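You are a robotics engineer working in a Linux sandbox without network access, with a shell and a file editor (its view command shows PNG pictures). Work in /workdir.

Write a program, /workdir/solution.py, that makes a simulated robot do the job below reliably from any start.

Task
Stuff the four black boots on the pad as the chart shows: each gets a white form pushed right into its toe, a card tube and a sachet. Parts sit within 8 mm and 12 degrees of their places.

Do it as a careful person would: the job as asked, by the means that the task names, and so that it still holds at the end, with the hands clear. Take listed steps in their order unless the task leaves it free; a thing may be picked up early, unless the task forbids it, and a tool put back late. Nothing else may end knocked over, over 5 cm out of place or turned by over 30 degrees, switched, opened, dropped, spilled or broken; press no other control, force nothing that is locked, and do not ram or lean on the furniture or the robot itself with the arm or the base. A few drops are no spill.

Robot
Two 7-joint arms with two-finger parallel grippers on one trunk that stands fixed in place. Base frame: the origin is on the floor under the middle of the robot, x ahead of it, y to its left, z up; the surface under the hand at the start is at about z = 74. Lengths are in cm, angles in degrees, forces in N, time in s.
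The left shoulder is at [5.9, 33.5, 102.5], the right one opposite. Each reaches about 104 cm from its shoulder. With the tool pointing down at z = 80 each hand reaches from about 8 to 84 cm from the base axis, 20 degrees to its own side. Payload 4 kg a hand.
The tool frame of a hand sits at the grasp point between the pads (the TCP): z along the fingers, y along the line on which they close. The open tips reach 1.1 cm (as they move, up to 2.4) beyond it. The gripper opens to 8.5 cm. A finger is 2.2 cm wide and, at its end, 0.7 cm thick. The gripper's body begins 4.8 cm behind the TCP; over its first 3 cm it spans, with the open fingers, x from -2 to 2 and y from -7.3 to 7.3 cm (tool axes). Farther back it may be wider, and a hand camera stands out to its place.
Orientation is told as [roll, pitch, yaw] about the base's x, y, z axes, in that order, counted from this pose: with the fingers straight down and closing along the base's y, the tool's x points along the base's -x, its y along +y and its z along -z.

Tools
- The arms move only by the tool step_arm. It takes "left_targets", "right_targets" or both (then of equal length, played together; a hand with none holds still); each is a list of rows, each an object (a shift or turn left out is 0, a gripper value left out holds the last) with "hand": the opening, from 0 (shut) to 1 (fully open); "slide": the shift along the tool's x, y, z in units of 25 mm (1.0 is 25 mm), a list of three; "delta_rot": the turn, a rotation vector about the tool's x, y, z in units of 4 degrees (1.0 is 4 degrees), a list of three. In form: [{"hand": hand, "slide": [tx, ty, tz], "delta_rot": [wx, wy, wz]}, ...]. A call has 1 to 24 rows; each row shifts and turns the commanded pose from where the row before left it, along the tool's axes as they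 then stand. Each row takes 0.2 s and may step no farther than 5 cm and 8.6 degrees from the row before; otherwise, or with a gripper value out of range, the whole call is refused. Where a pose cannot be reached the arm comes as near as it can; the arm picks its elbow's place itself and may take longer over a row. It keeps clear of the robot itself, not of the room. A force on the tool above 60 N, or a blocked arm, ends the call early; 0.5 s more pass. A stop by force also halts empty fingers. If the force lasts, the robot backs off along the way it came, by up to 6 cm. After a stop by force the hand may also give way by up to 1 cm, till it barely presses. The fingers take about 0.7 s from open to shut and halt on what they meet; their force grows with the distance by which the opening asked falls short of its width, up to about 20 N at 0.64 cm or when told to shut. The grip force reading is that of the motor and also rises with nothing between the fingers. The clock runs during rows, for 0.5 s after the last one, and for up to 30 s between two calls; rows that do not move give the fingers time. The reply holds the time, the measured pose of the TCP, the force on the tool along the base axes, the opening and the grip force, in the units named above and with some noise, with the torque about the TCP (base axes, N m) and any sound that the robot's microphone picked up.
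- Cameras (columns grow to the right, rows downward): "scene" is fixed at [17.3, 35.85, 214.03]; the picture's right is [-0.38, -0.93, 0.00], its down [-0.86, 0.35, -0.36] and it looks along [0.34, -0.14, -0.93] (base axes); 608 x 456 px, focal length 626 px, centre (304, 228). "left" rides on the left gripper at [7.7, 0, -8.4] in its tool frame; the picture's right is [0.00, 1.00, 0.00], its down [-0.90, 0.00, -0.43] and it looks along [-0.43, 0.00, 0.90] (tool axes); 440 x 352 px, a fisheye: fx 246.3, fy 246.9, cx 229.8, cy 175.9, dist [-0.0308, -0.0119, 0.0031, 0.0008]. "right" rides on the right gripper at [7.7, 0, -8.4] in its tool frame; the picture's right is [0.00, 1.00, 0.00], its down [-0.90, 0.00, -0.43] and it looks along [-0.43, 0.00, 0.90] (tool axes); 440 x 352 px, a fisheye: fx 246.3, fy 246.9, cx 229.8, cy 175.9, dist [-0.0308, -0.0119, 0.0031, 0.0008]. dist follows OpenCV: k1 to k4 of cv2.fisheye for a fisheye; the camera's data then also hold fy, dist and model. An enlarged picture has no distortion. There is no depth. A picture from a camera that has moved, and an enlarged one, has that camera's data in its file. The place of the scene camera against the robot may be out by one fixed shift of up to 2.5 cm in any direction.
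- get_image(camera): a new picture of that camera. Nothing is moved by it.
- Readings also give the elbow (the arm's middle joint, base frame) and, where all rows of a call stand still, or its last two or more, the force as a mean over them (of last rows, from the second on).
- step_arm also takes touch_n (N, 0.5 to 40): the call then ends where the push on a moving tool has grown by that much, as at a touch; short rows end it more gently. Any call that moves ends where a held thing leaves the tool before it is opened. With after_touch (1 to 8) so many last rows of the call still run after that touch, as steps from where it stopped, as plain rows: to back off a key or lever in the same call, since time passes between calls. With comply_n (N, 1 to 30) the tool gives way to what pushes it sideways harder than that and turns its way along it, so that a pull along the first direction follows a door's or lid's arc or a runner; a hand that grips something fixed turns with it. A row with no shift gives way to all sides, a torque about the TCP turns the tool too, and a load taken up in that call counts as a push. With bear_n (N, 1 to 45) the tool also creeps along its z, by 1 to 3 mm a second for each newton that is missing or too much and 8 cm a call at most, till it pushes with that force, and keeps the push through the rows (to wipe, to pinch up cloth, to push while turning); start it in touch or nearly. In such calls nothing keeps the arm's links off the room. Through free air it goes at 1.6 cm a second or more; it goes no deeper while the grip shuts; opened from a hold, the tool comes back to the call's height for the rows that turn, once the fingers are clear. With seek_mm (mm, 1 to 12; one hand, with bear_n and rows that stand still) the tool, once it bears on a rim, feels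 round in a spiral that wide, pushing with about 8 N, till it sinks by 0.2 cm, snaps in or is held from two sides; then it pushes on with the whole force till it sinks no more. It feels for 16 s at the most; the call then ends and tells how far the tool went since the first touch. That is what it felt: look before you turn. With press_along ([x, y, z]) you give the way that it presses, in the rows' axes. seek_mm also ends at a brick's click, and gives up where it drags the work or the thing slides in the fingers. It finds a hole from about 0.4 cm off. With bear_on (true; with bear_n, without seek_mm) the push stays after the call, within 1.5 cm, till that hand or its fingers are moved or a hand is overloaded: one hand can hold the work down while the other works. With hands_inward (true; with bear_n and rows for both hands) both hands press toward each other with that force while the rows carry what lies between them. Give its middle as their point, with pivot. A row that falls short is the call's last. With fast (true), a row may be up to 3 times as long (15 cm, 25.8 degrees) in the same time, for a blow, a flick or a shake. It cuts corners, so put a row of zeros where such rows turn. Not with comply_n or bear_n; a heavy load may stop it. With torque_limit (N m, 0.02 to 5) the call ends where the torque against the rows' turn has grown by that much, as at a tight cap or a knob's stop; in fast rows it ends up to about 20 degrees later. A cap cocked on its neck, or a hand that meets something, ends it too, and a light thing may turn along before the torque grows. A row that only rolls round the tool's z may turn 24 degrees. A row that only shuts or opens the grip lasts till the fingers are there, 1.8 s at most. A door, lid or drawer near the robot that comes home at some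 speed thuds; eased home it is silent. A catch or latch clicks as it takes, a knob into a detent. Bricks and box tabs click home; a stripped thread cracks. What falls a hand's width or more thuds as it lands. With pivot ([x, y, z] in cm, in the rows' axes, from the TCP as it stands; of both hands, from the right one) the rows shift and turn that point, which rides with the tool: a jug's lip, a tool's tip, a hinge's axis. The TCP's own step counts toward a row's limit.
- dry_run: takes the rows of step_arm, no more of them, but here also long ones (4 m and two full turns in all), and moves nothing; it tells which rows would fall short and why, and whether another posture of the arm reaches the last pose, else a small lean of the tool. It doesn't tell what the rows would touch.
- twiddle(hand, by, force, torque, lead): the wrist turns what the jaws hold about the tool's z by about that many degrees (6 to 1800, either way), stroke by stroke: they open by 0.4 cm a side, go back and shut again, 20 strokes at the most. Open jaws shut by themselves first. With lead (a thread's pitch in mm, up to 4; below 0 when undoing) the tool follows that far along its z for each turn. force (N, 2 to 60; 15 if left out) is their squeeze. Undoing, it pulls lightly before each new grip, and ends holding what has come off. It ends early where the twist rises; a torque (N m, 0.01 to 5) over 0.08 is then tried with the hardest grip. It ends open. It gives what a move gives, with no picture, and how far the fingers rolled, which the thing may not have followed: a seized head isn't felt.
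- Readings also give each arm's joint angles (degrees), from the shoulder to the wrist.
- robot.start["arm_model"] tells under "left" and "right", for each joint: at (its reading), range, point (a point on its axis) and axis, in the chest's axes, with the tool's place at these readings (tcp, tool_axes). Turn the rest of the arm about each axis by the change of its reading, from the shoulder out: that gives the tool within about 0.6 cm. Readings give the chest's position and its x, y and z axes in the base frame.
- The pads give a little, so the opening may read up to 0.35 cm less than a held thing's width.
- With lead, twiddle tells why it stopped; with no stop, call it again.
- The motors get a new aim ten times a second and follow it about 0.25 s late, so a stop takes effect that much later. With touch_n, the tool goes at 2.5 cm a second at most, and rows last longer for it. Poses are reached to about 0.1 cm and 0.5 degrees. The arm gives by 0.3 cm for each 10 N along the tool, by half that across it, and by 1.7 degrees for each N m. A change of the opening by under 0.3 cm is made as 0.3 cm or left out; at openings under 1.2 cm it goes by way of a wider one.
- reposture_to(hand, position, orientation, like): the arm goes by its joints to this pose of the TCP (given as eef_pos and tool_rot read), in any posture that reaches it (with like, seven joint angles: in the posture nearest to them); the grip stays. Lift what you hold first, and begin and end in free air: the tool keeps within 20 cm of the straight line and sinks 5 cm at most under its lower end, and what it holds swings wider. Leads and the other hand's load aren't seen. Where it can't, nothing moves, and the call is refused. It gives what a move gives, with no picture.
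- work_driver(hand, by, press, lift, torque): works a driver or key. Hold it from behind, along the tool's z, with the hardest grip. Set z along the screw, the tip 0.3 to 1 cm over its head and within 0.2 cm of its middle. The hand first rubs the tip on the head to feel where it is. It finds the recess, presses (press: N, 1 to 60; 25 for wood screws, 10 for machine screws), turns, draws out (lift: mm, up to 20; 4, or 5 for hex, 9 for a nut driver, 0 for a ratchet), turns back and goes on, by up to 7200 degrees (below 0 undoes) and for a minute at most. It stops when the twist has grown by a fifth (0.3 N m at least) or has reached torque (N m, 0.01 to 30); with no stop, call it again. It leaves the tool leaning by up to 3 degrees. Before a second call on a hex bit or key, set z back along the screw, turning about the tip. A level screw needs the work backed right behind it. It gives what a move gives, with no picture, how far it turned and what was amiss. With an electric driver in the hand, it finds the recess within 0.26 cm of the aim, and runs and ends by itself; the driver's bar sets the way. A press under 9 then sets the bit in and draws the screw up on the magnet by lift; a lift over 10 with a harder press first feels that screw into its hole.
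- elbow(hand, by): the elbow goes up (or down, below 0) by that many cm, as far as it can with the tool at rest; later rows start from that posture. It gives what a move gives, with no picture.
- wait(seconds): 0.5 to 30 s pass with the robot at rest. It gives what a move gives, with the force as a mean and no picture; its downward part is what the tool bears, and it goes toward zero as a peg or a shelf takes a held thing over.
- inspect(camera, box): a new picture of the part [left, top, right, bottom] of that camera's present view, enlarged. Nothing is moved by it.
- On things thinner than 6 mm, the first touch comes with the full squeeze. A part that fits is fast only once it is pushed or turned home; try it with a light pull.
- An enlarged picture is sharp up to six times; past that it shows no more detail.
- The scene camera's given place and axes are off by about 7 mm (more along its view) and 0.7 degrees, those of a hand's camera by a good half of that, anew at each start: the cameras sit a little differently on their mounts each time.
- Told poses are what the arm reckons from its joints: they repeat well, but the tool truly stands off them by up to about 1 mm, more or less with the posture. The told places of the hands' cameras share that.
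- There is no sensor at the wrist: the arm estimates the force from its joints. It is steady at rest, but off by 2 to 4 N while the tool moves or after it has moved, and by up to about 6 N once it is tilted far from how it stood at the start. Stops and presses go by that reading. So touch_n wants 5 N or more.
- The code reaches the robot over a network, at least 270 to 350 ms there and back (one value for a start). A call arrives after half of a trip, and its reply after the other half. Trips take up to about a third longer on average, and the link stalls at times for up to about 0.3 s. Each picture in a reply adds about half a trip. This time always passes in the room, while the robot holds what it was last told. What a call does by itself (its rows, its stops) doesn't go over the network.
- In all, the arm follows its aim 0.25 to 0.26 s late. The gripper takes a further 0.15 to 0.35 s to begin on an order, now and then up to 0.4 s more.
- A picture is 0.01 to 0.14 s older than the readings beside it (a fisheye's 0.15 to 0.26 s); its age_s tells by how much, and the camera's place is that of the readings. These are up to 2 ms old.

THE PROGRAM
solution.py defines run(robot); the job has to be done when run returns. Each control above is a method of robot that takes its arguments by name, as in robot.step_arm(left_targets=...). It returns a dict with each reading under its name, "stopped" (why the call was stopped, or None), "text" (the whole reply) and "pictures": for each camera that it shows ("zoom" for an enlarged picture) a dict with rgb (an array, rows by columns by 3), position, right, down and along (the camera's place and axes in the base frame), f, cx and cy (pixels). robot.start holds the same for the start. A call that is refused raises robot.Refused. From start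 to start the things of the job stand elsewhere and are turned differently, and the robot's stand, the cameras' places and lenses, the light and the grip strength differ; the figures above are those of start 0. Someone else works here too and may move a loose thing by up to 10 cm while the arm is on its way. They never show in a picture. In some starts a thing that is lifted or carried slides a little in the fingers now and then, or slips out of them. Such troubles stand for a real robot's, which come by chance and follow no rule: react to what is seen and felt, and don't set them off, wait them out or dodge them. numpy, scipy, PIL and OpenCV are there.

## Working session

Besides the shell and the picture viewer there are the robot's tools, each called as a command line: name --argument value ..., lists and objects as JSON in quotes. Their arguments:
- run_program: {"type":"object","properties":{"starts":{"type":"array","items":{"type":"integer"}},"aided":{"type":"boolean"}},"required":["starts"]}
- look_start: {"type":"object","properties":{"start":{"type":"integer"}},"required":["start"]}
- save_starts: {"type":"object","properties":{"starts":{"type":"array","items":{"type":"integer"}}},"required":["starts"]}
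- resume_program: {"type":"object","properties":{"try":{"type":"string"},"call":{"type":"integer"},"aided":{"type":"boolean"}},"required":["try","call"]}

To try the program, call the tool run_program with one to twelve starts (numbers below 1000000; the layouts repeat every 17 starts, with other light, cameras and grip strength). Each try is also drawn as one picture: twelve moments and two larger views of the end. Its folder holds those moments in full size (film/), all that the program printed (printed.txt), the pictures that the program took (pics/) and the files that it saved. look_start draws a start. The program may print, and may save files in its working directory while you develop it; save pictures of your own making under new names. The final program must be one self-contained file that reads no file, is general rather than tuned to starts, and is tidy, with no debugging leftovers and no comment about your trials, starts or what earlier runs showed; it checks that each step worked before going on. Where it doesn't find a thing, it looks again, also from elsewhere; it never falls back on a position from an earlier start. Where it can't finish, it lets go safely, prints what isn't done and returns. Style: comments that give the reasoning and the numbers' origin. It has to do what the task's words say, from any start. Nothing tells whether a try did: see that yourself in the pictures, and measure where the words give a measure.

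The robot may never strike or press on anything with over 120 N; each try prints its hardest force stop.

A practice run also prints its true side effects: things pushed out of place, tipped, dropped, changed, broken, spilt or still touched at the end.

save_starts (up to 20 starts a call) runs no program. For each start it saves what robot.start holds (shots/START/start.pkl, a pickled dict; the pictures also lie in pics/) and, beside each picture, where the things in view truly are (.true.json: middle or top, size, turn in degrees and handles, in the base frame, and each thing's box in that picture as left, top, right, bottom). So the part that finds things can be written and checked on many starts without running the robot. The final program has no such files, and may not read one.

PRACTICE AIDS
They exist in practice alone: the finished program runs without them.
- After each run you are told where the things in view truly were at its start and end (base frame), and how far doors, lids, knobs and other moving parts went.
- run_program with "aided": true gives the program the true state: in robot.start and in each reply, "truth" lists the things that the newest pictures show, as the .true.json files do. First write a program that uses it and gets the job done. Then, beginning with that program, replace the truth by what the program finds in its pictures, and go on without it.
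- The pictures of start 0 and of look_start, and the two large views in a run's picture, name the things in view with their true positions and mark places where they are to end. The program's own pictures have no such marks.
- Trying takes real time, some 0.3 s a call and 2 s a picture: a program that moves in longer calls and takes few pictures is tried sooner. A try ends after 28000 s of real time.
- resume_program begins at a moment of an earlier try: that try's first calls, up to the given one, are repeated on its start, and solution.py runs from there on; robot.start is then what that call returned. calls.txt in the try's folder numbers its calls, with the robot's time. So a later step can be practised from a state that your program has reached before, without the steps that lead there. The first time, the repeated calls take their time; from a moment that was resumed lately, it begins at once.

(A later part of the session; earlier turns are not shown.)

```bash
cd /workdir; cat src/d_view.py src/e_shapes.py
```

```text
# ---------------------------------------------------------------- pictures

CAMERA = shift(7.7, 0, -8.4) @ spin(-25.56 * Y) @ spin(90 * Z)  # the hand camera in the tool frame, as told
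PINHOLE = (1 / 3, 2 / 15, 17 / 315, 62 / 2835)  # an enlarged picture as a fisheye: the tangent's series


class View:
    """A hand camera's picture. The mount corrects the camera's told place; white is the table's colour."""

    def __init__(self, picture, gap, mount=np.eye(4), white=160.0):
        self.rgb, self.gap = picture["rgb"], gap
        axes = np.c_[picture["right"], picture["down"], picture["along"]]
        self.told = pose(Rotation.from_matrix(axes).as_matrix(), picture["position"])
        self.focal = np.array([picture["f"], picture.get("fy", picture["f"])])
        self.centre = np.array([picture["cx"], picture["cy"]])
        self.lens = np.r_[picture.get("dist", PINHOLE)[::-1], 1]
        self.adjust(mount, white)

    def adjust(self, mount, white):
        self.camera = self.told @ mount
        self.free = self.unhidden()
        # Tones put the table at 200; the square root evens out grain and contrast from black leather to white pulp.
        tone = 200 * np.sqrt((self.rgb + 2.0) / white)
        grey = tone.mean(-1, keepdims=True)
        self.tone = np.float32(gaussian_filter(grey, (0.7, 0.7, 0)) + gaussian_filter(tone - grey, (1.1, 1.1, 0)))

    @property
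    def eye(self):
        return self.camera[:3, 3]

    def project(self, points):
        p = (points - self.eye) @ self.camera[:3, :3]
        r = np.hypot(p[..., 0], p[..., 1]) + 1e-9
        angle = np.minimum(np.arctan2(r, p[..., 2]), 1.4)
        return self.centre + self.focal * p[..., :2] * (angle * np.polyval(self.lens, angle ** 2) / r)[..., None]

    def rays(self, pixels):
        """Unit rays in the camera's own axes."""
        q = (pixels - self.centre) / self.focal
        r = angle = norm(q)[..., None] + 1e-9
        for _ in range(8):
            angle = r / np.polyval(self.lens, angle ** 2)
        return np.concatenate([np.sin(angle) * q / r, np.cos(angle)], -1)

    def unhidden(self):
        """The pixels that show the room: not the hand, the picture's border or the fisheye's black corners."""
        mask = np.zeros(self.rgb.shape[:2], np.uint8)
        cv2.circle(mask, tuple(self.centre.astype(int).tolist()), 238, 1, -1)
        mask[:2] = mask[-2:] = mask[:, :2] = mask[:, -2:] = 0
        g, r = self.gap / 2, tip_reach(self.gap)
        pieces = [[(1.1, g, r), (1.1, g + 0.7, r), (1.1, g + 1.35, r - 1.1), (1.1, g, r - 3.8), (1.1, g + 1.35, r - 3.8)],
                  [(1.4, g, r - 3.7), (1.4, g + 2, r - 3.7), (1.4, g + 3.3, r - 4.6), (1.95, 0.3, -6.5),
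                   (1.95, g + 0.1, r - 4.2), (1.4, 6.5 + 0.22 * g, -6.3), (2.0, 5, -8)],
                  [(2.1, 0, -4.7), (2.1, 2.5, -4.7), (2.1, 4, -8), (2.1, 0, -8)]]
        for piece, side in itertools.product(pieces, (-1, 1)):
            corners = np.vstack([np.multiply(piece, (front, side, 1)) for front in (-1, 1)])
            pixels = self.project(put(self.told @ inv(CAMERA), corners))
            cv2.fillConvexPoly(mask, cv2.convexHull(pixels.round().astype(np.int32)), 0)
        return cv2.erode(mask, np.ones((5, 5), np.uint8)) > 0

    def behind(self, points):
        """The same view without what a convex thing with these points hides."""
        view, hidden = copy.copy(self), np.zeros(self.free.shape, np.uint8)
        cv2.fillConvexPoly(hidden, cv2.convexHull(self.project(points).round().astype(np.int32)), 1)
        view.free = self.free & (cv2.dilate(hidden, np.ones((11, 11), np.uint8)) == 0)
        return view

    def shows(self, pixels):
        u, v = np.moveaxis(pixels.round().astype(int), -1, 0)
        return self.free[v.clip(0, self.free.shape[0] - 1), u.clip(0, self.free.shape[1] - 1)]

    def sample(self, pixels):
        q = pixels.astype(np.float32).reshape(len(pixels), -1, 2)
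        return cv2.remap(self.tone, q, None, cv2.INTER_LINEAR, borderMode=cv2.BORDER_REPLICATE).reshape(
            *pixels.shape[:-1], 3)


# Things are found by their outlines. An outline is an array of edge elements, each four vectors: a point, the
# edge's direction, a step to one side (as far as the colour there holds), and a cue: how that side differs,
# as weights on the red, green and blue tones. The weights bring a usual edge to a contrast of 5 to 20.
LIGHTER, EITHER = np.full(3, 1 / 3), np.zeros(3)
BLUER = np.array([-1.5, 0, 1.5])  # pulp is 3 % bluer than the table, in shadow too
BROWNER = -0.2 * BLUER


def pulp_colour(tone):
    """From 0 to 1. Blue less red is about 0 on the table, 4 to 5 on a form and over 8 on the chart."""
    blue = tone[..., 2] - tone[..., 0]
    return np.interp(blue, (0, 3.2, 6.3, 8.5), (0, 1, 1, 0)) * np.interp(tone[..., 1], (120, 150), (0, 1))


def outline(points, side, cue, along=None):
    points = np.asarray(points, float)
    along = np.gradient(points, axis=0) if along is None else along
    return np.stack(np.broadcast_arrays(points, unit(along), side, cue), 1)


def segment(a, b, side, cue, n=6):
    return outline(np.linspace(a, b, n + 2)[1:-1], side, cue)


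def carried(M, edges):
    out = edges.copy()
    out[:, :3] = edges[:, :3] @ M[:3, :3].T
    out[:, 0] += M[:3, 3]
    return out


def seen_as(shape, M, view):
    """shape(eye) gives the outline that an eye sees, both in the thing's own frame."""
    return shape(put(inv(M), view.eye))


def in_picture(view, edges):
    """The elements' pixels, and unit steps along them and across them toward their cue's side."""
    point, along, side, _ = edges.transpose(1, 0, 2)
    at = view.project(point)
    along = unit(view.project(point + 0.05 * along) - at)
    across = along[:, ::-1] * (1, -1)
    return at, along, across * np.where(dot(view.project(point + 0.1 * side) - at, across) < 0, -1, 1)[:, None]


def contrast(view, cue, a, b, along=np.zeros((1, 1, 2))):
    """How far the tones at the pixels a differ from those at b as the cues say (elements by rows)."""
    step = np.mean([view.sample(a + d) - view.sample(b + d) for d in along], 0)
    return np.where(cue.any(1)[:, None], dot(step, cue[:, None]), abs(step.mean(-1))) * (view.shows(a) & view.shows(b))


def find_edges(view, edges, reach):
    """For each element the nearest clear edge in the picture: its normal, its pixel and a weight (0: none)."""
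    at, along, across = in_picture(view, edges)
    offsets = np.arange(-reach, reach + 0.1, 0.5)
    a, b = (at[:, None] + (offsets + k)[:, None] * across[:, None] for k in (1, -1))
    found = contrast(view, edges[:, 3], a, b, [k * along[:, None] for k in (-1.5, 0, 1.5)])
    before, peak, after, offsets = found[:, :-2], found[:, 1:-1], found[:, 2:], offsets[1:-1]
    weight = np.where((peak >= before) & (peak > after) & (peak > 1.5), peak / (abs(peak) + 6), 0)  # grain: up to 1.5
    best = (weight * np.exp(-0.7 * (offsets / reach) ** 2)).argmax(1)
    before, peak, after, weight = (a[np.arange(len(best)), best] for a in (before, peak, after, weight))
    offset = offsets[best] + 0.25 * np.clip((after - before) / (2 * peak - before - after + 1e-6), -1, 1)
    return across, at + offset[:, None] * across, weight * view.shows(at)


def search(shape, views, attitudes, middle, extent, step, colour):
    """Slide a shape over a grid round the middle (x, y) in each attitude. Gives (score, pose), the best first."""
    grid = np.array(list(itertools.product(*(np.arange(-e, e + 0.01, step) for e in extent), [0]))) + (*middle[:2], 0)
    blocks = np.unique((grid - grid[0]) // 12, axis=0, return_inverse=True)[1].ravel()  # an outline holds over 12 cm
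    total, count = np.zeros((2, len(attitudes), len(grid)))
    for (k, A), view, block in itertools.product(enumerate(attitudes), views, range(blocks.max() + 1)):
        spots = grid[blocks == block]
        edges = carried(A, seen_as(shape, shift(*spots.mean(0)) @ A, view))
        edges = edges[edges[:, 3].any(1) & (norm(edges[:, 2]) > 0.25)]
        edges = edges[::1 + len(edges) // 45]
        if len(edges):
            a, b = (view.project(spots[:, None] + edges[:, 0] + sign * edges[:, 2]) for sign in (1, -1))
            shown, a, b = view.shows(a) & view.shows(b), view.sample(a), view.sample(b)
            agrees = colour(a) - colour(b) if colour else np.clip(dot(a - b, edges[:, 3]) / 4, -1, 1)
            worth = 0.03 + unit(view.eye - spots - edges[:, 0].mean(0))[:, 2] ** 8  # from above, less is hidden
            total[k, blocks == block] += worth * (shown * agrees).mean(1)
            count[k, blocks == block] += worth * shown.mean(1)
    scores = total / (count + 0.06)  # a glimpse counts for less than a full view
    found, best = [], scores.max(0)
    while best.max() > 0.1 and len(found) < 12:
        i = best.argmax()
        found.append((best[i], shift(*grid[i]) @ attitudes[scores[:, i].argmax()]))
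        best[norm(grid - grid[i]) < 4] = 0
    return found


def fit(shape, views, guess, spread, pivot):
    """Move a shape's outline onto the edges in the views. Gives its pose and how well it then matches.

    spread says how far the thing may be from the guess, in cm along and degrees about the pivot's axes.
    """
    scale, rest = np.diag(spread)[np.nonzero(spread)], inv(pivot) @ guess

    def placed(x):
        change, M = x @ scale, np.tile(np.eye(4), (*x.shape[:-1], 1, 1))
        M[..., :3, :3], M[..., :3, 3] = Rotation.from_rotvec(change[..., 3:], degrees=True).as_matrix(), change[..., :3]
        return pivot @ M @ rest

    def outlines(M):
        seen = [(view, seen_as(shape, M, view)) for view in views]
        return [(view, edges) for view, edges in seen if len(edges)]

    def settle(x):
        for reach in (5, 3, 2):
            M = placed(x)
            seen = [(view, edges[:, 0], *find_edges(view, carried(M, edges), reach)) for view, edges in outlines(M)]

            def misses(dx):
                M = placed(x + dx)
                return np.concatenate([weight * dot(view.project(put(M, points)) - pixels, across)
                                       for view, points, across, pixels, weight in seen] + [0.4 * (x + dx)])

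            x = x + least_squares(misses, 0 * x, loss="cauchy", f_scale=reach / 6, max_nfev=10).x
        return placed(x), match(shape, views, placed(x))

    # Shadows and seams give false edges, so the whole range is tried roughly before the best places are settled.
    tries = np.random.default_rng(0).uniform(-1.2, 1.2, (min(3000, 40 ** len(scale)), len(scale)))
    poses, rough = placed(tries), np.zeros(len(tries))
    for view, edges in outlines(guess):
        edges = edges[::1 + len(edges) // 70]
        across = 2 * in_picture(view, carried(guess, edges))[2][:, None]
        at = view.project((poses[:, :3, :3] @ edges[:, 0].T + poses[:, :3, 3:]).transpose(2, 0, 1))
        found = contrast(view, edges[:, 3], at + across, at - across)
        rough += (found / (abs(found) + 10)).mean(0)
    starts = [0 * tries[0]]
    for _ in range(3):
        starts.append(tries[rough.argmax()])
        rough[norm(tries - starts[-1]) < 0.35] = -9
    return max(map(settle, starts), key=lambda result: result[1])


def match(shape, views, M):
    """How well the pictures bear out the shape at this pose, from 0 to 1."""
    scores = []
    for view in views:
        edges = carried(M, seen_as(shape, M, view))
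        if len(edges):
            across, pixels, weight = find_edges(view, edges, 2.5)
            at = view.project(edges[:, 0])
            scores += list((np.minimum(2 * weight, 1) * np.exp(-dot(at - pixels, across) ** 2 / 2))[view.shows(at)])
    return sum(scores) / max(len(scores), 16)


def pad_edges():
    """The edges of the open hand's pads as its own camera sees them, in the tool frame."""
    face, tip = 4.26, tip_reach(OPEN)
    inner, outer, root = face + 0.11, face + 0.635, tip - 3.74  # the light plate behind the dark rubber
    edges = np.vstack([segment((1.1, inner, tip - 0.3), (1.1, inner, root), Y, LIGHTER, 8),
                       segment((1.1, outer, tip - 1.4), (1.1, outer, root), -Y, LIGHTER),
                       segment((1.1, inner, root), (1.1, outer, root), Z, LIGHTER, 4),
                       segment((-1.1, face, tip - 0.3), (-1.1, face, root), -X, LIGHTER, 8),
                       segment((1, face, tip), (-1, face, tip), Z, LIGHTER)])
    return np.vstack([edges, carried(np.diag([1, -1, 1, 1]), edges)])


def matched_rays(views):
    """Rows of two views' numbers and their rays to a feature that both show."""
    sift = cv2.SIFT_create(contrastThreshold=0.02, enable_precise_upscale=True)
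    found, pairs = [], []
    for view in views:
        grey = cv2.cvtColor(view.rgb, cv2.COLOR_RGB2GRAY)
        grey = cv2.resize(grey, None, fx=2, fy=2, interpolation=cv2.INTER_CUBIC)
        keys, looks = sift.detectAndCompute(grey, view.free.astype(np.uint8).repeat(2, 0).repeat(2, 1))
        found.append((view.rays(np.array([k.pt for k in keys]).reshape(-1, 2) / 2 - 0.25), looks))
    for i, j in itertools.combinations(range(len(views)), 2):
        if norm(views[i].eye - views[j].eye) > 3 and min(len(found[i][0]), len(found[j][0])) > 2:
            for a, b in cv2.BFMatcher().knnMatch(found[i][1], found[j][1], k=2):
                if a.distance < 0.7 * b.distance:
                    pairs.append([i, j, *found[i][0][a.queryIdx], *found[j][0][a.trainIdx]])
    return np.array(pairs).reshape(-1, 8)


def calibrate(views):
    """A camera's true seat on its mount and the table's colour in it, from several views with the hand open.

    Rays to a far feature must meet, which settles the camera's turn; the finger pads must show where they are,
    which settles its place.
    """
    pairs, told = matched_rays(views), np.array([view.told for view in views])
    mount = lambda x: shift(*x[:3]) @ spin(x[3:])

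    def ray_misses(x, pairs):
        A, B = ((told @ mount(x))[pairs[:, k].astype(int)] for k in (0, 1))
        a, b = dot(A[:, :3, :3], pairs[:, None, 2:5]), dot(B[:, :3, :3], pairs[:, None, 5:])
        across_a, across_b = (np.cross(B[:, :3, 3] - A[:, :3, 3], ray) for ray in (a, b))
        return views[0].focal[0] * dot(across_a, b) / np.hypot(norm(across_a), norm(across_b))  # pixels

    hand = copy.copy(views[0])  # in the mean of all views only the fingers stay sharp
    hand.tone, hand.free = np.mean([view.tone for view in views], 0), np.ones_like(hand.free)
    pads = carried(hand.told @ inv(CAMERA), pad_edges())
    x = np.zeros(6)
    for limit, reach in ((6, 0), (2, 0), (1.5, 3), (1, 2)):  # pixels
        good = pairs[abs(ray_misses(x, pairs)) < limit]
        hand.camera = hand.told @ mount(x)
        if reach == 3:  # the pads may be 25 pixels from where they are expected, so they are searched for first
            moved = fit(lambda eye: pads, [hand], np.eye(4), (0.6, 0.6, 0.6, 0, 0, 0), hand.told)[0]
            x[:3] -= moved[:3, 3] @ hand.told[:3, :3]
            hand.camera = hand.told @ mount(x)
        across, pixels, weight = find_edges(hand, pads, max(reach, 2))

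        def misses(x):
            hand.camera = hand.told @ mount(x)
            on_pads = (reach > 0) * weight * dot(hand.project(pads[:, 0]) - pixels, across)
            # The rays' errors go together (they are the arm's), so their number must not outvote the pads.
            return np.r_[ray_misses(x, good) * min(1, 10 / np.sqrt(len(good) + 1)), on_pads, 0.5 * x]

        x = least_squares(misses, x, loss="soft_l1", f_scale=0.3).x
    return mount(x), table_colour(views)


def table_colour(views):
    """The commonest light colour on a grid over the table."""
    grid = np.array(list(itertools.product(range(34, 90), range(-60, 80), [TABLE])))
    colours = []
    for view in views:
        pixels = view.project(grid)
        u, v = pixels[view.shows(pixels)].round().astype(int).T
        colours.append(gaussian_filter(view.rgb + 2.0, (1.5, 1.5, 0))[v, u])
    colours = np.vstack(colours)
    colours = colours[colours[:, 1] > 0.7 * np.percentile(colours[:, 1], 85)]
    blue = colours[:, 2] / colours[:, 0]
    for width in (0.06, 0.03, 0.015, 0.015):
        alike = abs(blue - np.median(blue)) < width
        colours, blue = colours[alike], blue[alike]
    return colours.mean(0)


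# ---------------------------------------------------------------- the things' shapes, measured in pictures

def ring(a, b, z, side, cue, n=36):
    """An ellipse round the z axis; side is the step outward."""
    t = np.arange(n) * 360 / n
    along = np.c_[-a * sin(t), b * cos(t), 0 * t]
    return outline(np.c_[a * cos(t), b * sin(t), z + 0 * t], side * unit(np.cross(along, Z)), cue, along)


# A form is a thin shell, open below and behind. Its frame lies on the table, x toward the tip. Each rib, from the
# cut rear edge to the tip, gives the x and z of its feet, the x and z of its crest, and its half width.
RIBS = [(-2.5, 0.2, -8.0, 9.35, 3.33), (-1.15, 0.2, -4.6, 6.35, 3.23), (1.0, 0.25, -1.3, 4.55, 3.13),
        (3.5, 0.25, 3.5, 3.8, 2.9), (5.45, 0.3, 6.55, 2.95, 2.7), (6.3, 0.35, 7.9, 0.5, 2.4)]


def form_surface():
    foot_x, foot_z, crest_x, crest_z, width = PchipInterpolator(range(6), RIBS)(np.linspace(0, 5, 21)).T[..., None]
    t = np.linspace(2, 178, 31)
    aside, rise = np.sign(cos(t)) * abs(cos(t)) ** 0.87, sin(t) ** 0.87  # a little squarer than an ellipse
    return np.stack([foot_x + (crest_x - foot_x) * rise ** 0.53, width * aside, foot_z + (crest_z - foot_z) * rise], -1)


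FORM = form_surface()
FORM_NORMALS = unit(np.cross(np.gradient(FORM, axis=1), np.gradient(FORM, axis=0)))


def form_outline(eye):
    sight = unit(eye - FORM)
    facing, forward = dot(FORM_NORMALS, sight), unit(np.gradient(FORM, axis=0))
    points, inward, along = [], [], []
    for f, S, N in ((facing, FORM, FORM_NORMALS), (facing.T, FORM.swapaxes(0, 1), FORM_NORMALS.swapaxes(0, 1))):
        i, j = np.nonzero(f[:, 1:] * f[:, :-1] < 0)  # where the surface turns away
        s = (f[i, j] / (f[i, j] - f[i, j + 1]))[:, None]
        points.append(S[i, j] + s * (S[i, j + 1] - S[i, j]))
        inward.append(-N[i, j] - s * (N[i, j + 1] - N[i, j]))
        along.append(np.cross(inward[-1], eye - points[-1]))
    outside, below = facing > 0, eye[2] < 0
    cut = dot(forward[0], sight[0]) < -0.3  # where the rear edge shows its brown cut face
    for where, into, shown in ((np.s_[:, 0], FORM[:, 1] - FORM[:, 0], outside[:, 0] != below),
                               (np.s_[:, -1], FORM[:, -2] - FORM[:, -1], outside[:, -1] != below),
                               (np.s_[-1, ::2], -forward[-1, ::2], outside[-1, ::2] != below),
                               (np.s_[0], forward[0], (outside[0] | below) & ~cut)):
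        points.append(FORM[where][shown])
        inward.append(into[shown])
        along.append(np.gradient(FORM[where], axis=0)[shown])
    points, inward, along = np.vstack(points), unit(np.vstack(inward)), np.vstack(along)
    cut &= outside[0] | (dot(eye - FORM[0, 15], (-0.88, 0, -0.47)) > -0.5 * abs(eye[1]))  # the eye is behind the rear edge
    rear, out, round_ = FORM[0][cut], FORM_NORMALS[0][cut], np.gradient(FORM[0], axis=0)[cut]
    return np.vstack([outline(points, 1.5 * inward, BLUER, along), outline(points, 0.5 * inward, EITHER, along),
                      outline(rear, -0.1 * out, BROWNER - LIGHTER / 2, round_)])


def boot_rim(out, side):
    """A line round a boot's mouth, so far outside the middle of its piping. It rises toward both ends.

    A boot's frame lies under the middle of its length, at floor level, x toward the toe.
    """
    rim = ring(6.06 + out, 3.73 + out, 91.02, side, LIGHTER, 48)
    c = rim[:, 0, 0] / (6.06 + out)
    rim[:, 0] += np.c_[-6.85 + 0 * c, 0 * c, 0.74 * c ** 2 + 0.35 * c]
    return rim[c > -0.99]


TAB = np.vstack([segment((-12.67, 0.67 * k, 92), (-13.13, 0.67 * k, 93.9), 0.3 * k * Y, LIGHTER, 4) for k in (-1, 1)]
                + [segment((-13.13, -0.67, 93.9), (-13.13, 0.67, 93.9), 0.2 * (Z - X), LIGHTER, 3)])
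MOUTH = np.vstack([boot_rim(0, 0.6), TAB])
TUBE_OUT, TUBE_IN, TUBE_LONG = 2.76, 2.485, 16.0
TUBE_END = np.vstack([ring(2.8, 2.8, TUBE_LONG, -0.1, EITHER), ring(2.47, 2.47, TUBE_LONG, 0.1, LIGHTER)])  # in a boot


def tube_outline(eye):
    """A tube's frame lies in its lower end."""
    edges = []
    for z, facing in ((0, eye[2] < 0), (TUBE_LONG, eye[2] > TUBE_LONG)):
        outer = ring(TUBE_OUT, TUBE_OUT, z, -0.4, BROWNER, 28)
        near = dot(eye[:2] - outer[:, 0, :2], outer[:, 0, :2]) > 0
        if facing:
            outer[near, 2] /= 4
            outer[near, 3] = LIGHTER  # the cut end against the wall
            far = ring(TUBE_IN, TUBE_IN, TUBE_LONG - z, 0.2, EITHER, 28)  # as far as it shows through the bore
            through = eye + (far[:, 0] - eye) * (z - eye[2]) / (TUBE_LONG - z - eye[2])
            edges += [outer, ring(TUBE_IN, TUBE_IN, z, 0.1, LIGHTER, 28), far[norm(through[:, :2]) < TUBE_IN - 0.15]]
        else:
            outer[:, 2] = 0.4 * np.sign(TUBE_LONG / 2 - z) * Z
            edges.append(outer[near])
    away = norm(eye[:2])
    for k in (-1, 1) if away > TUBE_OUT + 1 else ():
        a = np.degrees(np.arctan2(eye[1], eye[0]) + k * np.arccos(TUBE_OUT / away))
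        out = np.array([cos(a), sin(a), 0])
        edges.append(segment(TUBE_OUT * out, TUBE_OUT * out + TUBE_LONG * Z, -0.6 * out, BROWNER, 13))
    return np.vstack(edges)


SLOTS = [(x, y) for x in (-3.58, 3.58) for y in (-2.46, 2.46)]


def rack_outline(eye):
    """The rack's frame lies on the table, x along its slots."""
    a, b, top = 6.95, 4.47, 2.16
    edges = []
    for x, y in SLOTS:
        mirror = np.diag([np.sign(x), np.sign(y), 1, 1])
        end, flank = np.where(put(mirror, eye)[:2] > (a, b), 0, top)  # of a side that shows, the foot is the outline
        quarter = [segment((a, 0, end), (a, b, end), -0.6 * X, BROWNER, 4), segment((0, b, flank), (a, b, flank), -0.6 * Y, BROWNER, 6)]
        edges += [carried(mirror, e) for e in quarter]
        for k in (-1, 1):
            edges += [segment((x - 2.13, y + 0.5 * k, top), (x + 2.13, y + 0.5 * k, top), 0.1 * k * Y, LIGHTER, 4),
                      segment((x + 2.13 * k, y - 0.5, top), (x + 2.13 * k, y + 0.5, top), 0.1 * k * X, LIGHTER, 2)]
    return np.vstack(edges)


def sachet_outline(eye):
    """A sachet is a pillow of 4 x 0.8 x 5.2 cm. Its frame lies in its lower seam, x along that."""
    corners = np.array([(-2, 0, 0), (2, 0, 0), (2, 0, 5.2), (-2, 0, 5.2)])
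    edges = np.vstack([segment(corners[i - 1], corners[i], 0.5 * unit(corners[i - 2] - corners[i - 1]), BLUER, 8)
                       for i in range(4)])
    return edges if abs(unit(eye - 2.6 * Z)[1]) > 0.25 else edges[:0]  # edge-on it has no outline of use
```

```bash
cd /workdir; cat src/f_things.py src/g_grips.py
```

```text
# ---------------------------------------------------------------- the things

def turned(rest, yaws):
    return [spin(yaw * Z) @ rest for yaw in yaws]


def resting(height, roll=0, pitch=0):
    return shift(z=TABLE + height) @ spin(pitch * Y) @ spin(roll * X)


class Thing:
    """Something on the table. Its class tells how it looks and lies, and how much room it takes."""
    shape = colour = None
    standing, fallen = [], []  # attitudes: the usual ones, and groups of those in which it may land if dropped
    wobble = 0  # degrees by which it may lie off a fallen attitude
    middle, hull, apart = (0, 0, 0), None, 0  # points in its own frame; two finds nearer than apart are one thing
    hint, sure = 0.5, 0.5  # the search score worth a fit, and the match that settles it: above those of false finds

    def __init__(self, M):
        self.pose, self.score = M, 0
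        self.grip = self.in_hand = self.taken_at = None

    @property
    def name(self):
        return type(self).__name__.lower()

    @property
    def centre(self):
        return put(self.pose, self.middle)

    @property
    def upright(self):
        return self.pose[2, 2] > 0.97

    def columns(self):
        points = put(self.pose, self.hull)
        return np.c_[points[:, :2], np.full(len(points), 0.4), points[:, 2]]

    def refit(self, views, spread=1.0):
        """Follow the thing to where the views show it. False if they do not show it nearby."""
        turn = 0 if self.upright and len(self.standing) == 1 else 6 * spread
        tilt = 0 if self.upright or len(views) < 2 else self.wobble  # one view tells no depth
        M, self.score = fit(self.shape, views, self.pose, (spread, spread, tilt / 20, tilt, tilt, turn), shift(*self.centre))
        if self.score >= self.sure:
            self.pose = M
        return self.score >= self.sure


class Form(Thing):
    shape, colour = staticmethod(form_outline), staticmethod(pulp_colour)
    standing = turned(resting(0), range(-45, 46, 15))
    # On its feet, on its back or on either side. It is much alike from both ends, so each way round is a group.
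    fallen = [turned(rest, range(yaw, yaw + 180, 15)) for yaw in (-90, 90)
              for rest in (resting(0), resting(5.4, 180, 23), resting(4.5, 132, 16), resting(4.5, -132, 16))]
    wobble, middle, hull, apart = 5, (0, 0, 3), FORM[::4, ::5].reshape(-1, 3), 6
    hint, sure = 0.33, 0.36


class Tube(Thing):
    shape = staticmethod(tube_outline)
    standing = [resting(0)]
    fallen = [standing, turned(resting(TUBE_OUT, 0, 90) @ shift(z=-8), range(0, 180, 12))]
    middle, apart = (0, 0, 8), 5
    hull = np.array([(2.6 * cos(a), 2.6 * sin(a), z) for a in range(0, 360, 30) for z in (0, 4, 8, 12, 16)])
    hint = 0.4

    def columns(self):
        return np.insert(put(self.pose, [TUBE_LONG * Z]), 2, 2.9, 1) if self.upright else super().columns()

    def alike(self):
        """The poses that are the same as its own."""
        return [self.pose @ end @ spin(yaw * Z) for end in (np.eye(4), shift(z=TUBE_LONG) @ spin(180 * X)) for yaw in YAWS]


class Sachet(Thing):
    shape = staticmethod(sachet_outline)
    # Flat on the table or the rack, propped against the rack, or on edge: in its slot, aslant in it, on the table.
    fallen = [turned(resting(height, roll, pitch) @ shift(z=-2.6), range(0, turn, 15)) for height, roll, pitch, turn in
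              ((0.4, 90, 0, 180), (2.6, 90, 0, 180), (1.5, 60, 0, 360), (3.05, 0, 0, 180), (3.7, 0, 45, 360), (2, 0, 90, 180))]
    wobble, middle, apart = 12, (0, 0, 2.6), 2.5
    hull = np.array(list(itertools.product((-1.8, -0.6, 0.6, 1.8), [0], (0.2, 2.6, 5.2))))

    def alike(self):
        return [self.pose @ end @ spin(yaw * Z) for end in (np.eye(4), shift(z=5.2) @ spin(180 * X)) for yaw in (0, 180)]


class Rack(Thing):
    shape = staticmethod(rack_outline)
    standing = turned(resting(0), range(0, 180, 12))
    fallen = [standing]
    middle, apart = (0, 0, 2), 8
    hull = np.array(list(itertools.product(np.linspace(-6.8, 6.8, 9), np.linspace(-4.3, 4.3, 6), [2.2])))
    hint, sure = 0.6, 0.47

    def sachets(self, view):
        """The sachets in the slots: a slot with none shows dark wood."""
        pixels = view.project(put(self.pose, [[(x + d, y, 2.4) for d in (-0.8, 0, 0.8)] for x, y in SLOTS]))
        tone = view.sample(pixels).mean(1)
        filled = (tone[:, 2] - tone[:, 0] > -14) & (tone[:, 1] > 130) & view.shows(pixels).all(1)
        return [Sachet(self.pose @ shift(x, y, 0.45)) for (x, y), there in zip(SLOTS, filled) if there]


HEEL = shift(-8.28, 0, 77.85) @ spin(1.65 * Y)  # a tube's place in a boot: the insole slopes forward a little


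def tongue_height(x):
    """The top of a form's tongue sinks as the form slides down from the heel into the toe."""
    return np.interp(x, (-10.2, -8.8, -6.5, -3.9), (87.7, 87.15, 86.4, 85.95))


class Boot(Thing):
    shape = staticmethod(lambda eye: MOUTH)
    standing = turned(np.eye(4), range(-30, 31, 15))
    middle, apart = (-6.85, 0, 91), 8
    hint = 0.55

    def __init__(self, M):
        super().__init__(M)
        self.mark = self.tube = self.insole = None
        self.served, self.nudges = False, 0

    def columns(self):
        # x, radius and top of the shaft, the pull tab and the vamp
        own = np.array([(-6.6, 3.9, 90.9), (-9.3, 3.3, 91.3), (-3.9, 3.3, 91.3), (-11.5, 1.5, 91.4), (-13, 0.8, 94.1),
                        (1, 4.7, 85), (6, 5, 82), (9, 4.5, 81)])
        return np.c_[put(self.pose, own[:, :1] * X)[:, :2], own[:, 1:]]

    def sharpen(self, view):
        """Against a light ground the piping shows its outer edge, against a dark one its inner edge or both."""
        light = view.sample(view.project(put(self.pose, boot_rim(0.7, 1)[:, :1]))).mean((1, 2)) > 145
        edges = np.vstack([boot_rim(0.08, 1)[light], boot_rim(-0.09, 1)[~light], boot_rim(0.18, -1)[~light], TAB])
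        self.pose = fit(lambda eye: edges, [view], self.pose, (0.3, 0.3, 0, 0, 0, 2), shift(*self.centre))[0]

    def tongue(self, view):
        """The x of a form's rear edge in the boot: a step from dark to light along its middle. None if there is none."""
        x = np.arange(-11.5, -2.4, 0.05)
        line = np.c_[x, 0 * x, tongue_height(x)]
        tone = view.sample(view.project(put(self.pose, [line + y * Y for y in (-0.8, -0.4, 0, 0.4, 0.8)]))).mean((0, 2))
        step = tone[12:] - tone[:-12]  # 60 or more at a tongue, under 20 in an empty boot
        self.step = step.max()
        return np.average(x[6:-6], weights=np.maximum(step - 0.8 * step.max(), 0)) if step.max() > 35 else None

    def see_tube(self, view):
        """Note where a tube's upper end shows in the boot. False if none does."""
        M, score = fit(lambda eye: TUBE_END, [view], self.pose @ HEEL, (1.6, 0.8, 0.4, 0, 0, 0), self.pose)
        self.tube_score = score
        self.tube = Tube(M) if score > 0.6 else None  # 0.9 or more with a tube, up to 0.45 without
        return self.tube is not None

    def has_sachet(self, zoom):
        """Deep in the tube a sachet is no brighter than the insole's print, so the empty tube's picture is kept."""
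        steps = np.linspace(-1.7, 1.7, 69)
        grid = put(self.pose @ HEEL, np.stack(np.meshgrid(steps, steps, [0]), -1)[:, :, 0])
        insole = gaussian_filter(zoom.sample(zoom.project(grid)).mean(-1), 2)
        if self.insole is None:
            self.insole = insole
        # The two correlate by 0.86 or more while the tube is empty, and by 0.77 at most with a sachet in it.
        self.same = cv2.matchTemplate(self.insole, insole[8:-8, 8:-8], cv2.TM_CCOEFF_NORMED).max()
        return self.same < (0.87 if self.served else 0.8)

    def sachet_lean(self, zoom):
        """How far the sachet's top is from the tube's axis, as a vector, if it leans by over 8 degrees; else None.

        Its top seam is then a sharp step from light to dark (22 or more; the print gives 16), well off the axis.
        """
        along, across = np.meshgrid(np.linspace(-1.6, 1.6, 31), np.linspace(-1.8, 1.8, 73))
        seams = []
        for M in (self.tube.pose @ spin(yaw * Z) for yaw in range(0, 360, 4)):
            tone = zoom.sample(zoom.project(put(M, np.stack([along, across, 5 + 0 * along], -1))))
            tone = gaussian_filter(tone.mean(-1), (0.6, 1))
            step = np.percentile(tone[:-4] - tone[4:], 40, axis=1)
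            seams.append((step.max(), across[step.argmax() + 2, 0], M[:3, 1]))
        step, aside, way = max(seams, key=first)
        self.seam = step, aside
        return aside * way if step > 19 and aside > 0.78 else None


def spot(kind, views, middle, extent, groups=None):
    """The things of a kind that the views show within the extent round the middle, the surest first."""
    things = []
    for attitudes in groups or [kind.standing]:
        for score, M in search(kind.shape, views, attitudes, middle, extent, 0.9, kind.colour):
            thing = kind(M)
            showing = [view for view in views if view.shows(view.project(thing.centre))]
            showing.sort(key=lambda view: -unit(view.eye - thing.centre)[2])
            if score > kind.hint and showing and thing.refit(showing[:3], 1.2):
                things.append(thing)
    found = []
    for thing in sorted(things, key=lambda thing: -thing.score):
        if all(norm(thing.centre - other.centre) > kind.apart for other in found):
            found.append(thing)
    return found


# ---------------------------------------------------------------- grips

class Grip(NamedTuple):
    pose: np.ndarray  # of the tool in the thing's frame
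    opening: float  # the gap to come with
    squeeze: float  # the gap asked for
    widths: tuple  # between which the gap reads when the thing is held
    release: float  # the gap to let go with
    dislike: float = 0  # in units of merit


def pinch(M, opening=2.6, dislike=0):
    """A firm hold on a thin wall, with the pads 2 cm over its edge; M lies 1 cm inside of that edge."""
    return Grip(M @ shift(z=-1.4), opening, 0, (0.25, 1.3), 1.6, dislike)


def axes_along(z, y):
    y = unit(y - dot(y, z) * z)
    return np.c_[np.cross(y, z), y, z]


def tongue_pinch(roll, lean, side):
    """A form's tongue is part of a cylinder that slopes by 44 degrees. The fingers come from behind and aside."""
    along, out = np.array([cos(44), 0, -sin(44)]), np.array([sin(44), 0, cos(44)])
    normal, round_ = cos(roll) * out + sin(roll) * Y, cos(roll) * Y - sin(roll) * out
    middle = np.array([-7.9, 0, 9.45]) - 3.9 * out + 3.65 * normal + (lean / 90 + cos(lean)) * along
    return pose(axes_along(cos(lean) * along - sin(lean) * round_, side * normal), middle)


def wall_pinch(i, lean, side):
    """Anywhere on the form's rear edge, at its point i."""
    normal, edge = FORM_NORMALS[0, i], unit(FORM[0, i + 1] - FORM[0, i - 1])
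    inward = unit(np.cross(edge, normal) * np.sign(np.cross(edge, normal)[0]))
    return pose(axes_along(cos(lean) * inward + sin(lean) * edge, side * normal), FORM[0, i] + inward)


TONGUE_GRIPS = [pinch(tongue_pinch(*angles), dislike=0.7 * k) for k, angles in
                enumerate(((18, 30, -1), (20, 35, -1), (15, 25, -1), (20, 40, -1), (18, 30, 1), (20, 35, 1)))]
WALL_GRIPS = [pinch(wall_pinch(i, lean, side), 3.2, abs(lean) / 25)
              for i in (1, 2, 4, 7, 10, 20, 23, 26, 28, 29) for lean in range(-45, 46, 15) for side in (-1, 1)]
# A tube stands 2 cm out of a boot, so the pads go just under its end. Asking for 0.4 cm less than its width gives
# about 11 N. The steep tilts serve for a tube that lies.
TUBE_GRIPS = [Grip(shift(z=15.3) @ pointing(0, tilt) @ shift(z=-0.85), 8, 5.1, (5.18, 5.9), 6.8, abs(tilt - 20) / 15)
              for tilt in (20, 10, 30, 40, 0, 50, 58, -50, -58)]
# A sachet is taken by its faces.
FACE_GRIPS = [Grip(shift(z=4.3) @ pointing(0, tilt) @ shift(z=-1.4), 3, 0, (0.4, 1.2), 1.8, tilt / 8)
                for tilt in (0, 15, 30, 45)]
# One that lies flat is taken lightly by its edges, with the fingers aslant and their corners 1 mm over the ground.
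EDGE_GRIPS = [Grip(shift(0, 0.28, 4.5) @ pointing(90, tilt) @ spin(180 * Z) @ shift(1.1, 0, -tip_reach(4)),
                      5.4, 3.6, (3.68, 4.4), 5, abs(tilt - 50) / 10) for tilt in (50, 40, 60)]
```

```bash
cd /workdir; sed -n 1,260p src/h_job.py
```

```text
# ---------------------------------------------------------------- the job

def form_in(boot, x, z, pitch):
    """The form's pose with its rear lower corners at x, z in the boot's frame, nose down by pitch."""
    return boot.pose @ shift(x, 0, z) @ spin(pitch * Y) @ shift(3.3, 0, -0.4)


# The way of a form down the shaft, for form_in: steep past the mouth, then flattening under the instep.
WAY_IN = [(-10, 104, 58), (-10, 98, 64), (-9.5, 96, 64), (-8.6, 94, 64), (-7.7, 92, 64), (-7.3, 90, 64), (-7.0, 88.6, 63),
          (-6.5, 86.9, 56), (-5.9, 85, 44), (-5, 83, 32), (-4.3, 82, 26)]
HOME = -4.55  # the tongue's edge is at -3.75 when the form's tip is hard against the toe; 8 mm less will do


def up(height, M):
    return shift(z=height) @ M


class Job:
    def __init__(self, robot):
        self.arms = self.left, self.right = Arm(robot, "left"), Arm(robot, "right")
        self.working = self.left
        self.views = {}  # each arm's first look round
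        self.boots, self.loose, self.pad = [], [], None
        self.sought = None  # the loose thing that is being fetched
        self.tried = []

    # ------------------------------------------------------------ getting about

    def columns(self, but=None):
        """Everything that is known to stand on the table."""
        things = self.boots + [boot.tube for boot in self.boots if boot.tube] + self.loose
        # The chart leans back from 22 cm behind the pad's middle, 26 cm high.
        chart = [] if self.pad is None else [(*put(self.pad, (24 + d, y, 0))[:2], 3, 80 + 1.73 * d)
                                             for y in range(-20, 21, 5) for d in (0, 4, 8, 12)]
        return np.vstack([thing.columns() for thing in things if thing is not but] + [np.reshape(chart, (-1, 4))])

    @staticmethod
    def merit(arm, poses, gap, room, margin):
        """Above 0 if the arm reaches the poses with the hand this far from the room's columns; at best 6."""
        slack = arm.slack(poses).min()
        if slack < -3:
            return slack - 50
        return min(slack, 6) + 10 * min(0, clearance(poses, hand_points(gap), room) - margin)

    def dislike(self, arm, grip):
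        """A grip that has been tried in this step did not get it done, so another comes first."""
        return grip.dislike + 1.5 * self.tried.count((arm, id(grip)))

    def use(self, arm):
        """One arm works at a time; the other waits out at its own side."""
        if arm is not self.working:
            self.working.park()
        self.working = arm
        return arm

    def look_at(self, target, distance, arms=None):
        """A view from about that far above the target, or from as near to there as an arm gets."""
        def above(arm, more, tilt, turn):
            x, y, _ = target - arm.shoulder
            M = pointing(np.degrees(np.arctan2(y, x)) + turn, tilt)
            return arm, shift(*target + (distance + more) * Z - (M @ CAMERA)[:3, 3]) @ M

        room = self.columns()
        arms = arms or sorted(self.arms, key=lambda arm: (norm(target - arm.shoulder) > 75, arm is not self.working))
        # With the tool tilted by 25.5 degrees the camera looks straight down.
        ways = (above(*way) for way in itertools.product(arms, (0, 4, 8), (25.5, 35, 45, 15), (0, 30, -30, 60, -60, 90, -90)))
        ways = itertools.islice(((arm, M) for arm, M in ways if self.merit(arm, [M], OPEN, room, 2.5) > 0), 3)
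        for arm, M in itertools.chain(ways, [(arm, arm.within_reach(above(arm, 8, 40, 0)[1])) for arm in arms]):
            if way := self.use(arm).finds_way(M, OPEN):
                require(arm.follow(way, OPEN), "the arm was stopped")
                return arm.look()
        raise Trouble(f"no arm gets a view of {np.round(target)}")

    # ------------------------------------------------------------ finding things

    def survey(self, arm):
        """Six views of the arm's half of the table, turned all ways so that they also calibrate its camera."""
        self.use(arm)
        views = []
        for x, y, z, azimuth, tilt in ((48, 10, 112, -60, 15), (44, 16, 114, 0, 35), (48, 26, 112, 60, 20),
                                       (58, 14, 108, -120, 5), (46, -4, 110, 20, 40), (52, 0, 110, 100, 10)):
            y = 22 + y if arm is self.left else -8 - y
            arm.travel(arm.within_reach(shift(x, y, z) @ pointing(azimuth * arm.outward, tilt)), OPEN)
            views.append(arm.look())
        arm.calibration = calibrate(views)
        for view in views:
            view.adjust(*arm.calibration)
        return views

    def take_stock(self):
        for arm in (self.right, self.left):
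            self.views[arm] = self.views.get(arm) or self.survey(arm)
        left, right = self.views[self.left], self.views[self.right]
        more = (self.look_at(np.array([x, y, 91]), 25) for x, y in itertools.product((45, 60), (20, 0, 40)))
        while len(boots := spot(Boot, left + right, (57, 20), (28, 45))[:4]) < 4:
            left.append(next(more, None))
            require(left[-1], "the four boots were not found")
        self.boots = sorted(boots, key=lambda boot: -boot.pose[1, 3])
        x, y, _ = self.boots[0].pose[:3, 3] - self.boots[3].pose[:3, 3]
        self.pad = flat(*np.mean([boot.pose[:3, 3] for boot in self.boots], 0), np.degrees(np.arctan2(-x, y)))
        for boot in self.boots[::-1]:
            self.inspect(boot)
            boot.mark = boot.pose
        self.loose = spot(Tube, right, (65, -15), (40, 40))[:4] + spot(Rack, right, (48, -15), (25, 28))[:1]
        left += [self.look_at(put(self.pad, (x, 38, 76)), 40, [self.left]) for x in (-12, 11)]
        self.loose += spot(Form, left, put(self.pad, (2, 38, 0)), (32, 22))[:4]
        return True

    def at_hand(self, kind):
        return [thing for thing in self.loose if type(thing) is kind]

    def known(self, kind):
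        """The loose things of a kind; if none is known, the table is searched, first where that kind is laid out."""
        side = 1 if kind is Form else -1
        for x, y in ((-12, 40), (14, 40), (36, 40), (-16, 10), (-16, -16), (-12, -40), (14, -40)):
            if not self.at_hand(kind):
                self.rummage(put(self.pad, (x, side * y, 0)), kind)
        if not self.at_hand(kind):
            raise Lost(f"no {kind.__name__.lower()} was found")
        return self.at_hand(kind)

    def rummage(self, place, kind):
        """Look afresh, from three sides, for things of a kind within 16 cm of a place, however they lie."""
        views = [self.look_at(np.r_[place[:2] + aside, 78], 30) for aside in ((4, 0), (-9, 10), (-9, -10))]
        # The work of the next places along the table begins 57 cm from the pad's middle.
        found = [thing for thing in spot(kind, views, place, (16, 16), kind.fallen)
                 if abs(put(inv(self.pad), thing.centre)[1]) < 57
                 and all(norm((thing.centre - boot.centre)[:2]) > 5 for boot in self.boots)]
        self.loose = found + [old for old in self.loose if type(old) is not kind
                              or all(norm(old.centre - new.centre) > kind.apart for new in found)]
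        return found

    def inspect(self, boot, arms=None):
        """Look into a boot from straight above, and note where it stands."""
        for distance in (19, 25, 22):
            view = self.look_at(put(boot.pose, (-7.3, 0, 91)), distance, arms)
            if not boot.refit([view]):
                others = [other for other in self.boots if other is not boot]
                found = [new for new in spot(Boot, [view], boot.pose[:3, 3], (12, 12))
                         if all(norm(new.centre - other.centre) > 6 for other in others)]
                boot.pose = found[0].pose if found else boot.pose
            elif norm((view.eye - boot.centre)[:2]) < 2:
                boot.sharpen(view)
                return view
        raise Trouble("the boot was not seen from above")

    # ------------------------------------------------------------ taking and carrying

    def plan(self, things, grips, goals, rises, margin):
        """The best arm, thing and grip to bring a thing to one of the goals (dislike, pose), and the tool's pose there.

        The hand has to get straight up by the rises at either end, and to pass the thing's neighbours by the margin.
        The thing's pose is changed to the equal one that suits the grip.
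        """
        def best(arm, grip, gap, choices, rise, room, margin):
            tools = [(dislike, M, M @ grip.pose) for dislike, M in choices]
            return max([(self.merit(arm, [T, up(rise, T)], gap, room, margin) - dislike, M)
                        for dislike, M, T in tools if T[2, 2] < -0.3], key=first, default=(-99, None))

        plans = []
        for arm, grip in itertools.product(self.arms, grips):
            placing, goal = best(arm, grip, grip.release, goals, rises[1], self.columns(things[0]), 1)
            for thing in things if placing > -20 else ():
                alike = [(0, M) for M in thing.alike()]
                taking, M = best(arm, grip, grip.opening, alike, rises[0], self.columns(thing), margin)
                # Those nearest to the robot and the boots go first: they are in the way of the others.
                liking = thing.centre[1] / 20 - thing.centre[0] / 60 + 2 * (arm is self.working) - self.dislike(arm, grip)
                plans.append((min(taking, 4) + min(placing, 5) + liking, min(taking, placing), arm, thing, M, grip, goal))
        _, least, arm, thing, M, grip, goal = max(plans, key=first, default=(0, -99) + (None,) * 5)
        if least < -8:
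            raise Lost(f"no arm gets at the {things[0].name}")
        thing.pose, thing.grip = M, grip
        return self.use(arm), thing, goal @ grip.pose

    def approach(self, arm, thing, stations, landmark=None):
        """Close in on a thing, with a look from each station (given from the grasp's pose), since it may be moved."""
        self.sought, landmark = thing, landmark or thing
        self.tried.append((arm, id(thing.grip)))
        for station in stations:
            goal, before = thing.pose @ thing.grip.pose, landmark.pose
            if station is stations[0]:
                require(arm.travel(station(goal), thing.grip.opening, [goal, up(8, goal)]), "the arm was stopped")
            else:
                require(arm.move(station(goal), step=2), "the arm was stopped")
            if not landmark.refit([arm.look()], 1.2 if station is stations[0] else 0.5):
                self.loose = [other for other in self.loose if other not in (thing, landmark)]
                raise Trouble(f"the {landmark.name} is not where it was")
            if landmark is not thing:
                thing.pose = landmark.pose @ inv(before) @ thing.pose

    def take(self, arm, thing, lift):
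        grip = thing.grip
        self.loose = [other for other in self.loose if other is not thing]
        require(arm.move(thing.pose @ grip.pose, step=0.6, touch_n=8), "the hand met something")
        arm.grip(grip.squeeze)
        require(grip.widths[0] < arm.gap < grip.widths[1], f"the {thing.name} is not between the fingers")
        arm.load, thing.in_hand, thing.taken_at = thing, inv(grip.pose), arm.aim
        self.carry(arm, arm.move(up(lift, arm.aim), step=1.5))

    @staticmethod
    def carry(arm, arrived):
        """Check a move made with a load."""
        thing = arm.load
        if arm.gap < thing.grip.widths[0] or "left the tool" in (arm.stopped or ""):
            arm.load = None
            thing.pose = blend(thing.pose, arm.pose @ thing.in_hand, 0.7)  # the arm stops a little after the fall
            raise Trouble(f"the {thing.name} slipped out")
        require(arrived, "the arm was stopped")

    def check_hold(self, arm, boot, spread, noise):
        """Things slide in the plane of the pads: see how the load lies now, and that the boot is still there."""
        thing, view = arm.load, arm.look()
        expected = arm.pose @ thing.in_hand
        M, thing.score = fit(thing.shape, [view], expected, spread, arm.pose @ shift(z=1.2))
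        require(thing.score > 0.3, f"the {thing.name} lies askew in the fingers")
        if norm(put(M, thing.hull) - put(expected, thing.hull)).max() > noise:
            thing.in_hand = inv(arm.pose) @ M
        # The load hides most of the mouth, so only a shift of the boot can be told, not a turn.
        B, score = fit(boot.shape, [view.behind(put(M, thing.hull))], boot.pose, (0.5, 0.5, 0, 0, 0, 0), boot.pose)
        self.seen = score, B[:2, 3] - boot.pose[:2, 3]
        require(score > 0.35 and norm(B[:3, 3] - boot.pose[:3, 3]) < 0.8, "the boot is not where it was")

    def recover(self):
        """After a trouble: put back what is still held, draw away, and see how things lie now."""
        arm, thing = self.working, self.sought
        if arm.load:
            back = arm.load.taken_at
            if norm(back[:2, 3] - arm.aim[:2, 3]) < 3 or arm.travel(up(6, back)):
                arm.move(back, step=0.5, touch_n=6)
            arm.let_go()
        elif arm.gap < 7:
            arm.grip(arm.gap + 1.2)
        arm.move(arm.aim @ shift(z=-3), up(3, arm.aim @ shift(z=-3)), step=1.5)
        if thing:
            if type(thing) is Sachet and not self.at_hand(Rack):
                self.rummage(thing.centre, Rack)
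            self.rummage(thing.centre, type(thing))

    def on_mark(self, boot):
        """Whether the boot is on its mark; if not, it is put back."""
        off = inv(boot.mark) @ boot.pose
        if norm(off[:2, 3]) < 0.55 and abs(heading(off)) < 6:
            return True
        # By the front of its mouth a boot hangs about level, and the inner finger passes a tube.
        grips = [pinch(shift(-0.8, 0, 91) @ pointing(azimuth, tilt), 3.4) for tilt in (0, 15, 30) for azimuth in (90, -90)]
        arm, boot.grip = max(itertools.product(self.arms, grips), key=lambda choice: self.merit(
            choice[0], [up(z, M @ choice[1].pose) for M in (boot.pose, boot.mark) for z in (0, 6)], 3.4, self.columns(boot), 1))
        goal = boot.mark @ boot.grip.pose
        require(self.use(arm).travel(up(5, boot.pose @ boot.grip.pose), 3.4, [goal]), "the arm was stopped")
        self.take(arm, boot, 0.3)
        self.carry(arm, arm.move(up(0.3, goal), goal, step=0.2, angle=1))
        arm.let_go()
        arm.move(up(5, goal), step=1)
        boot.pose = boot.mark
        return False

    # ------------------------------------------------------------ steps 1 and 2: the form
```

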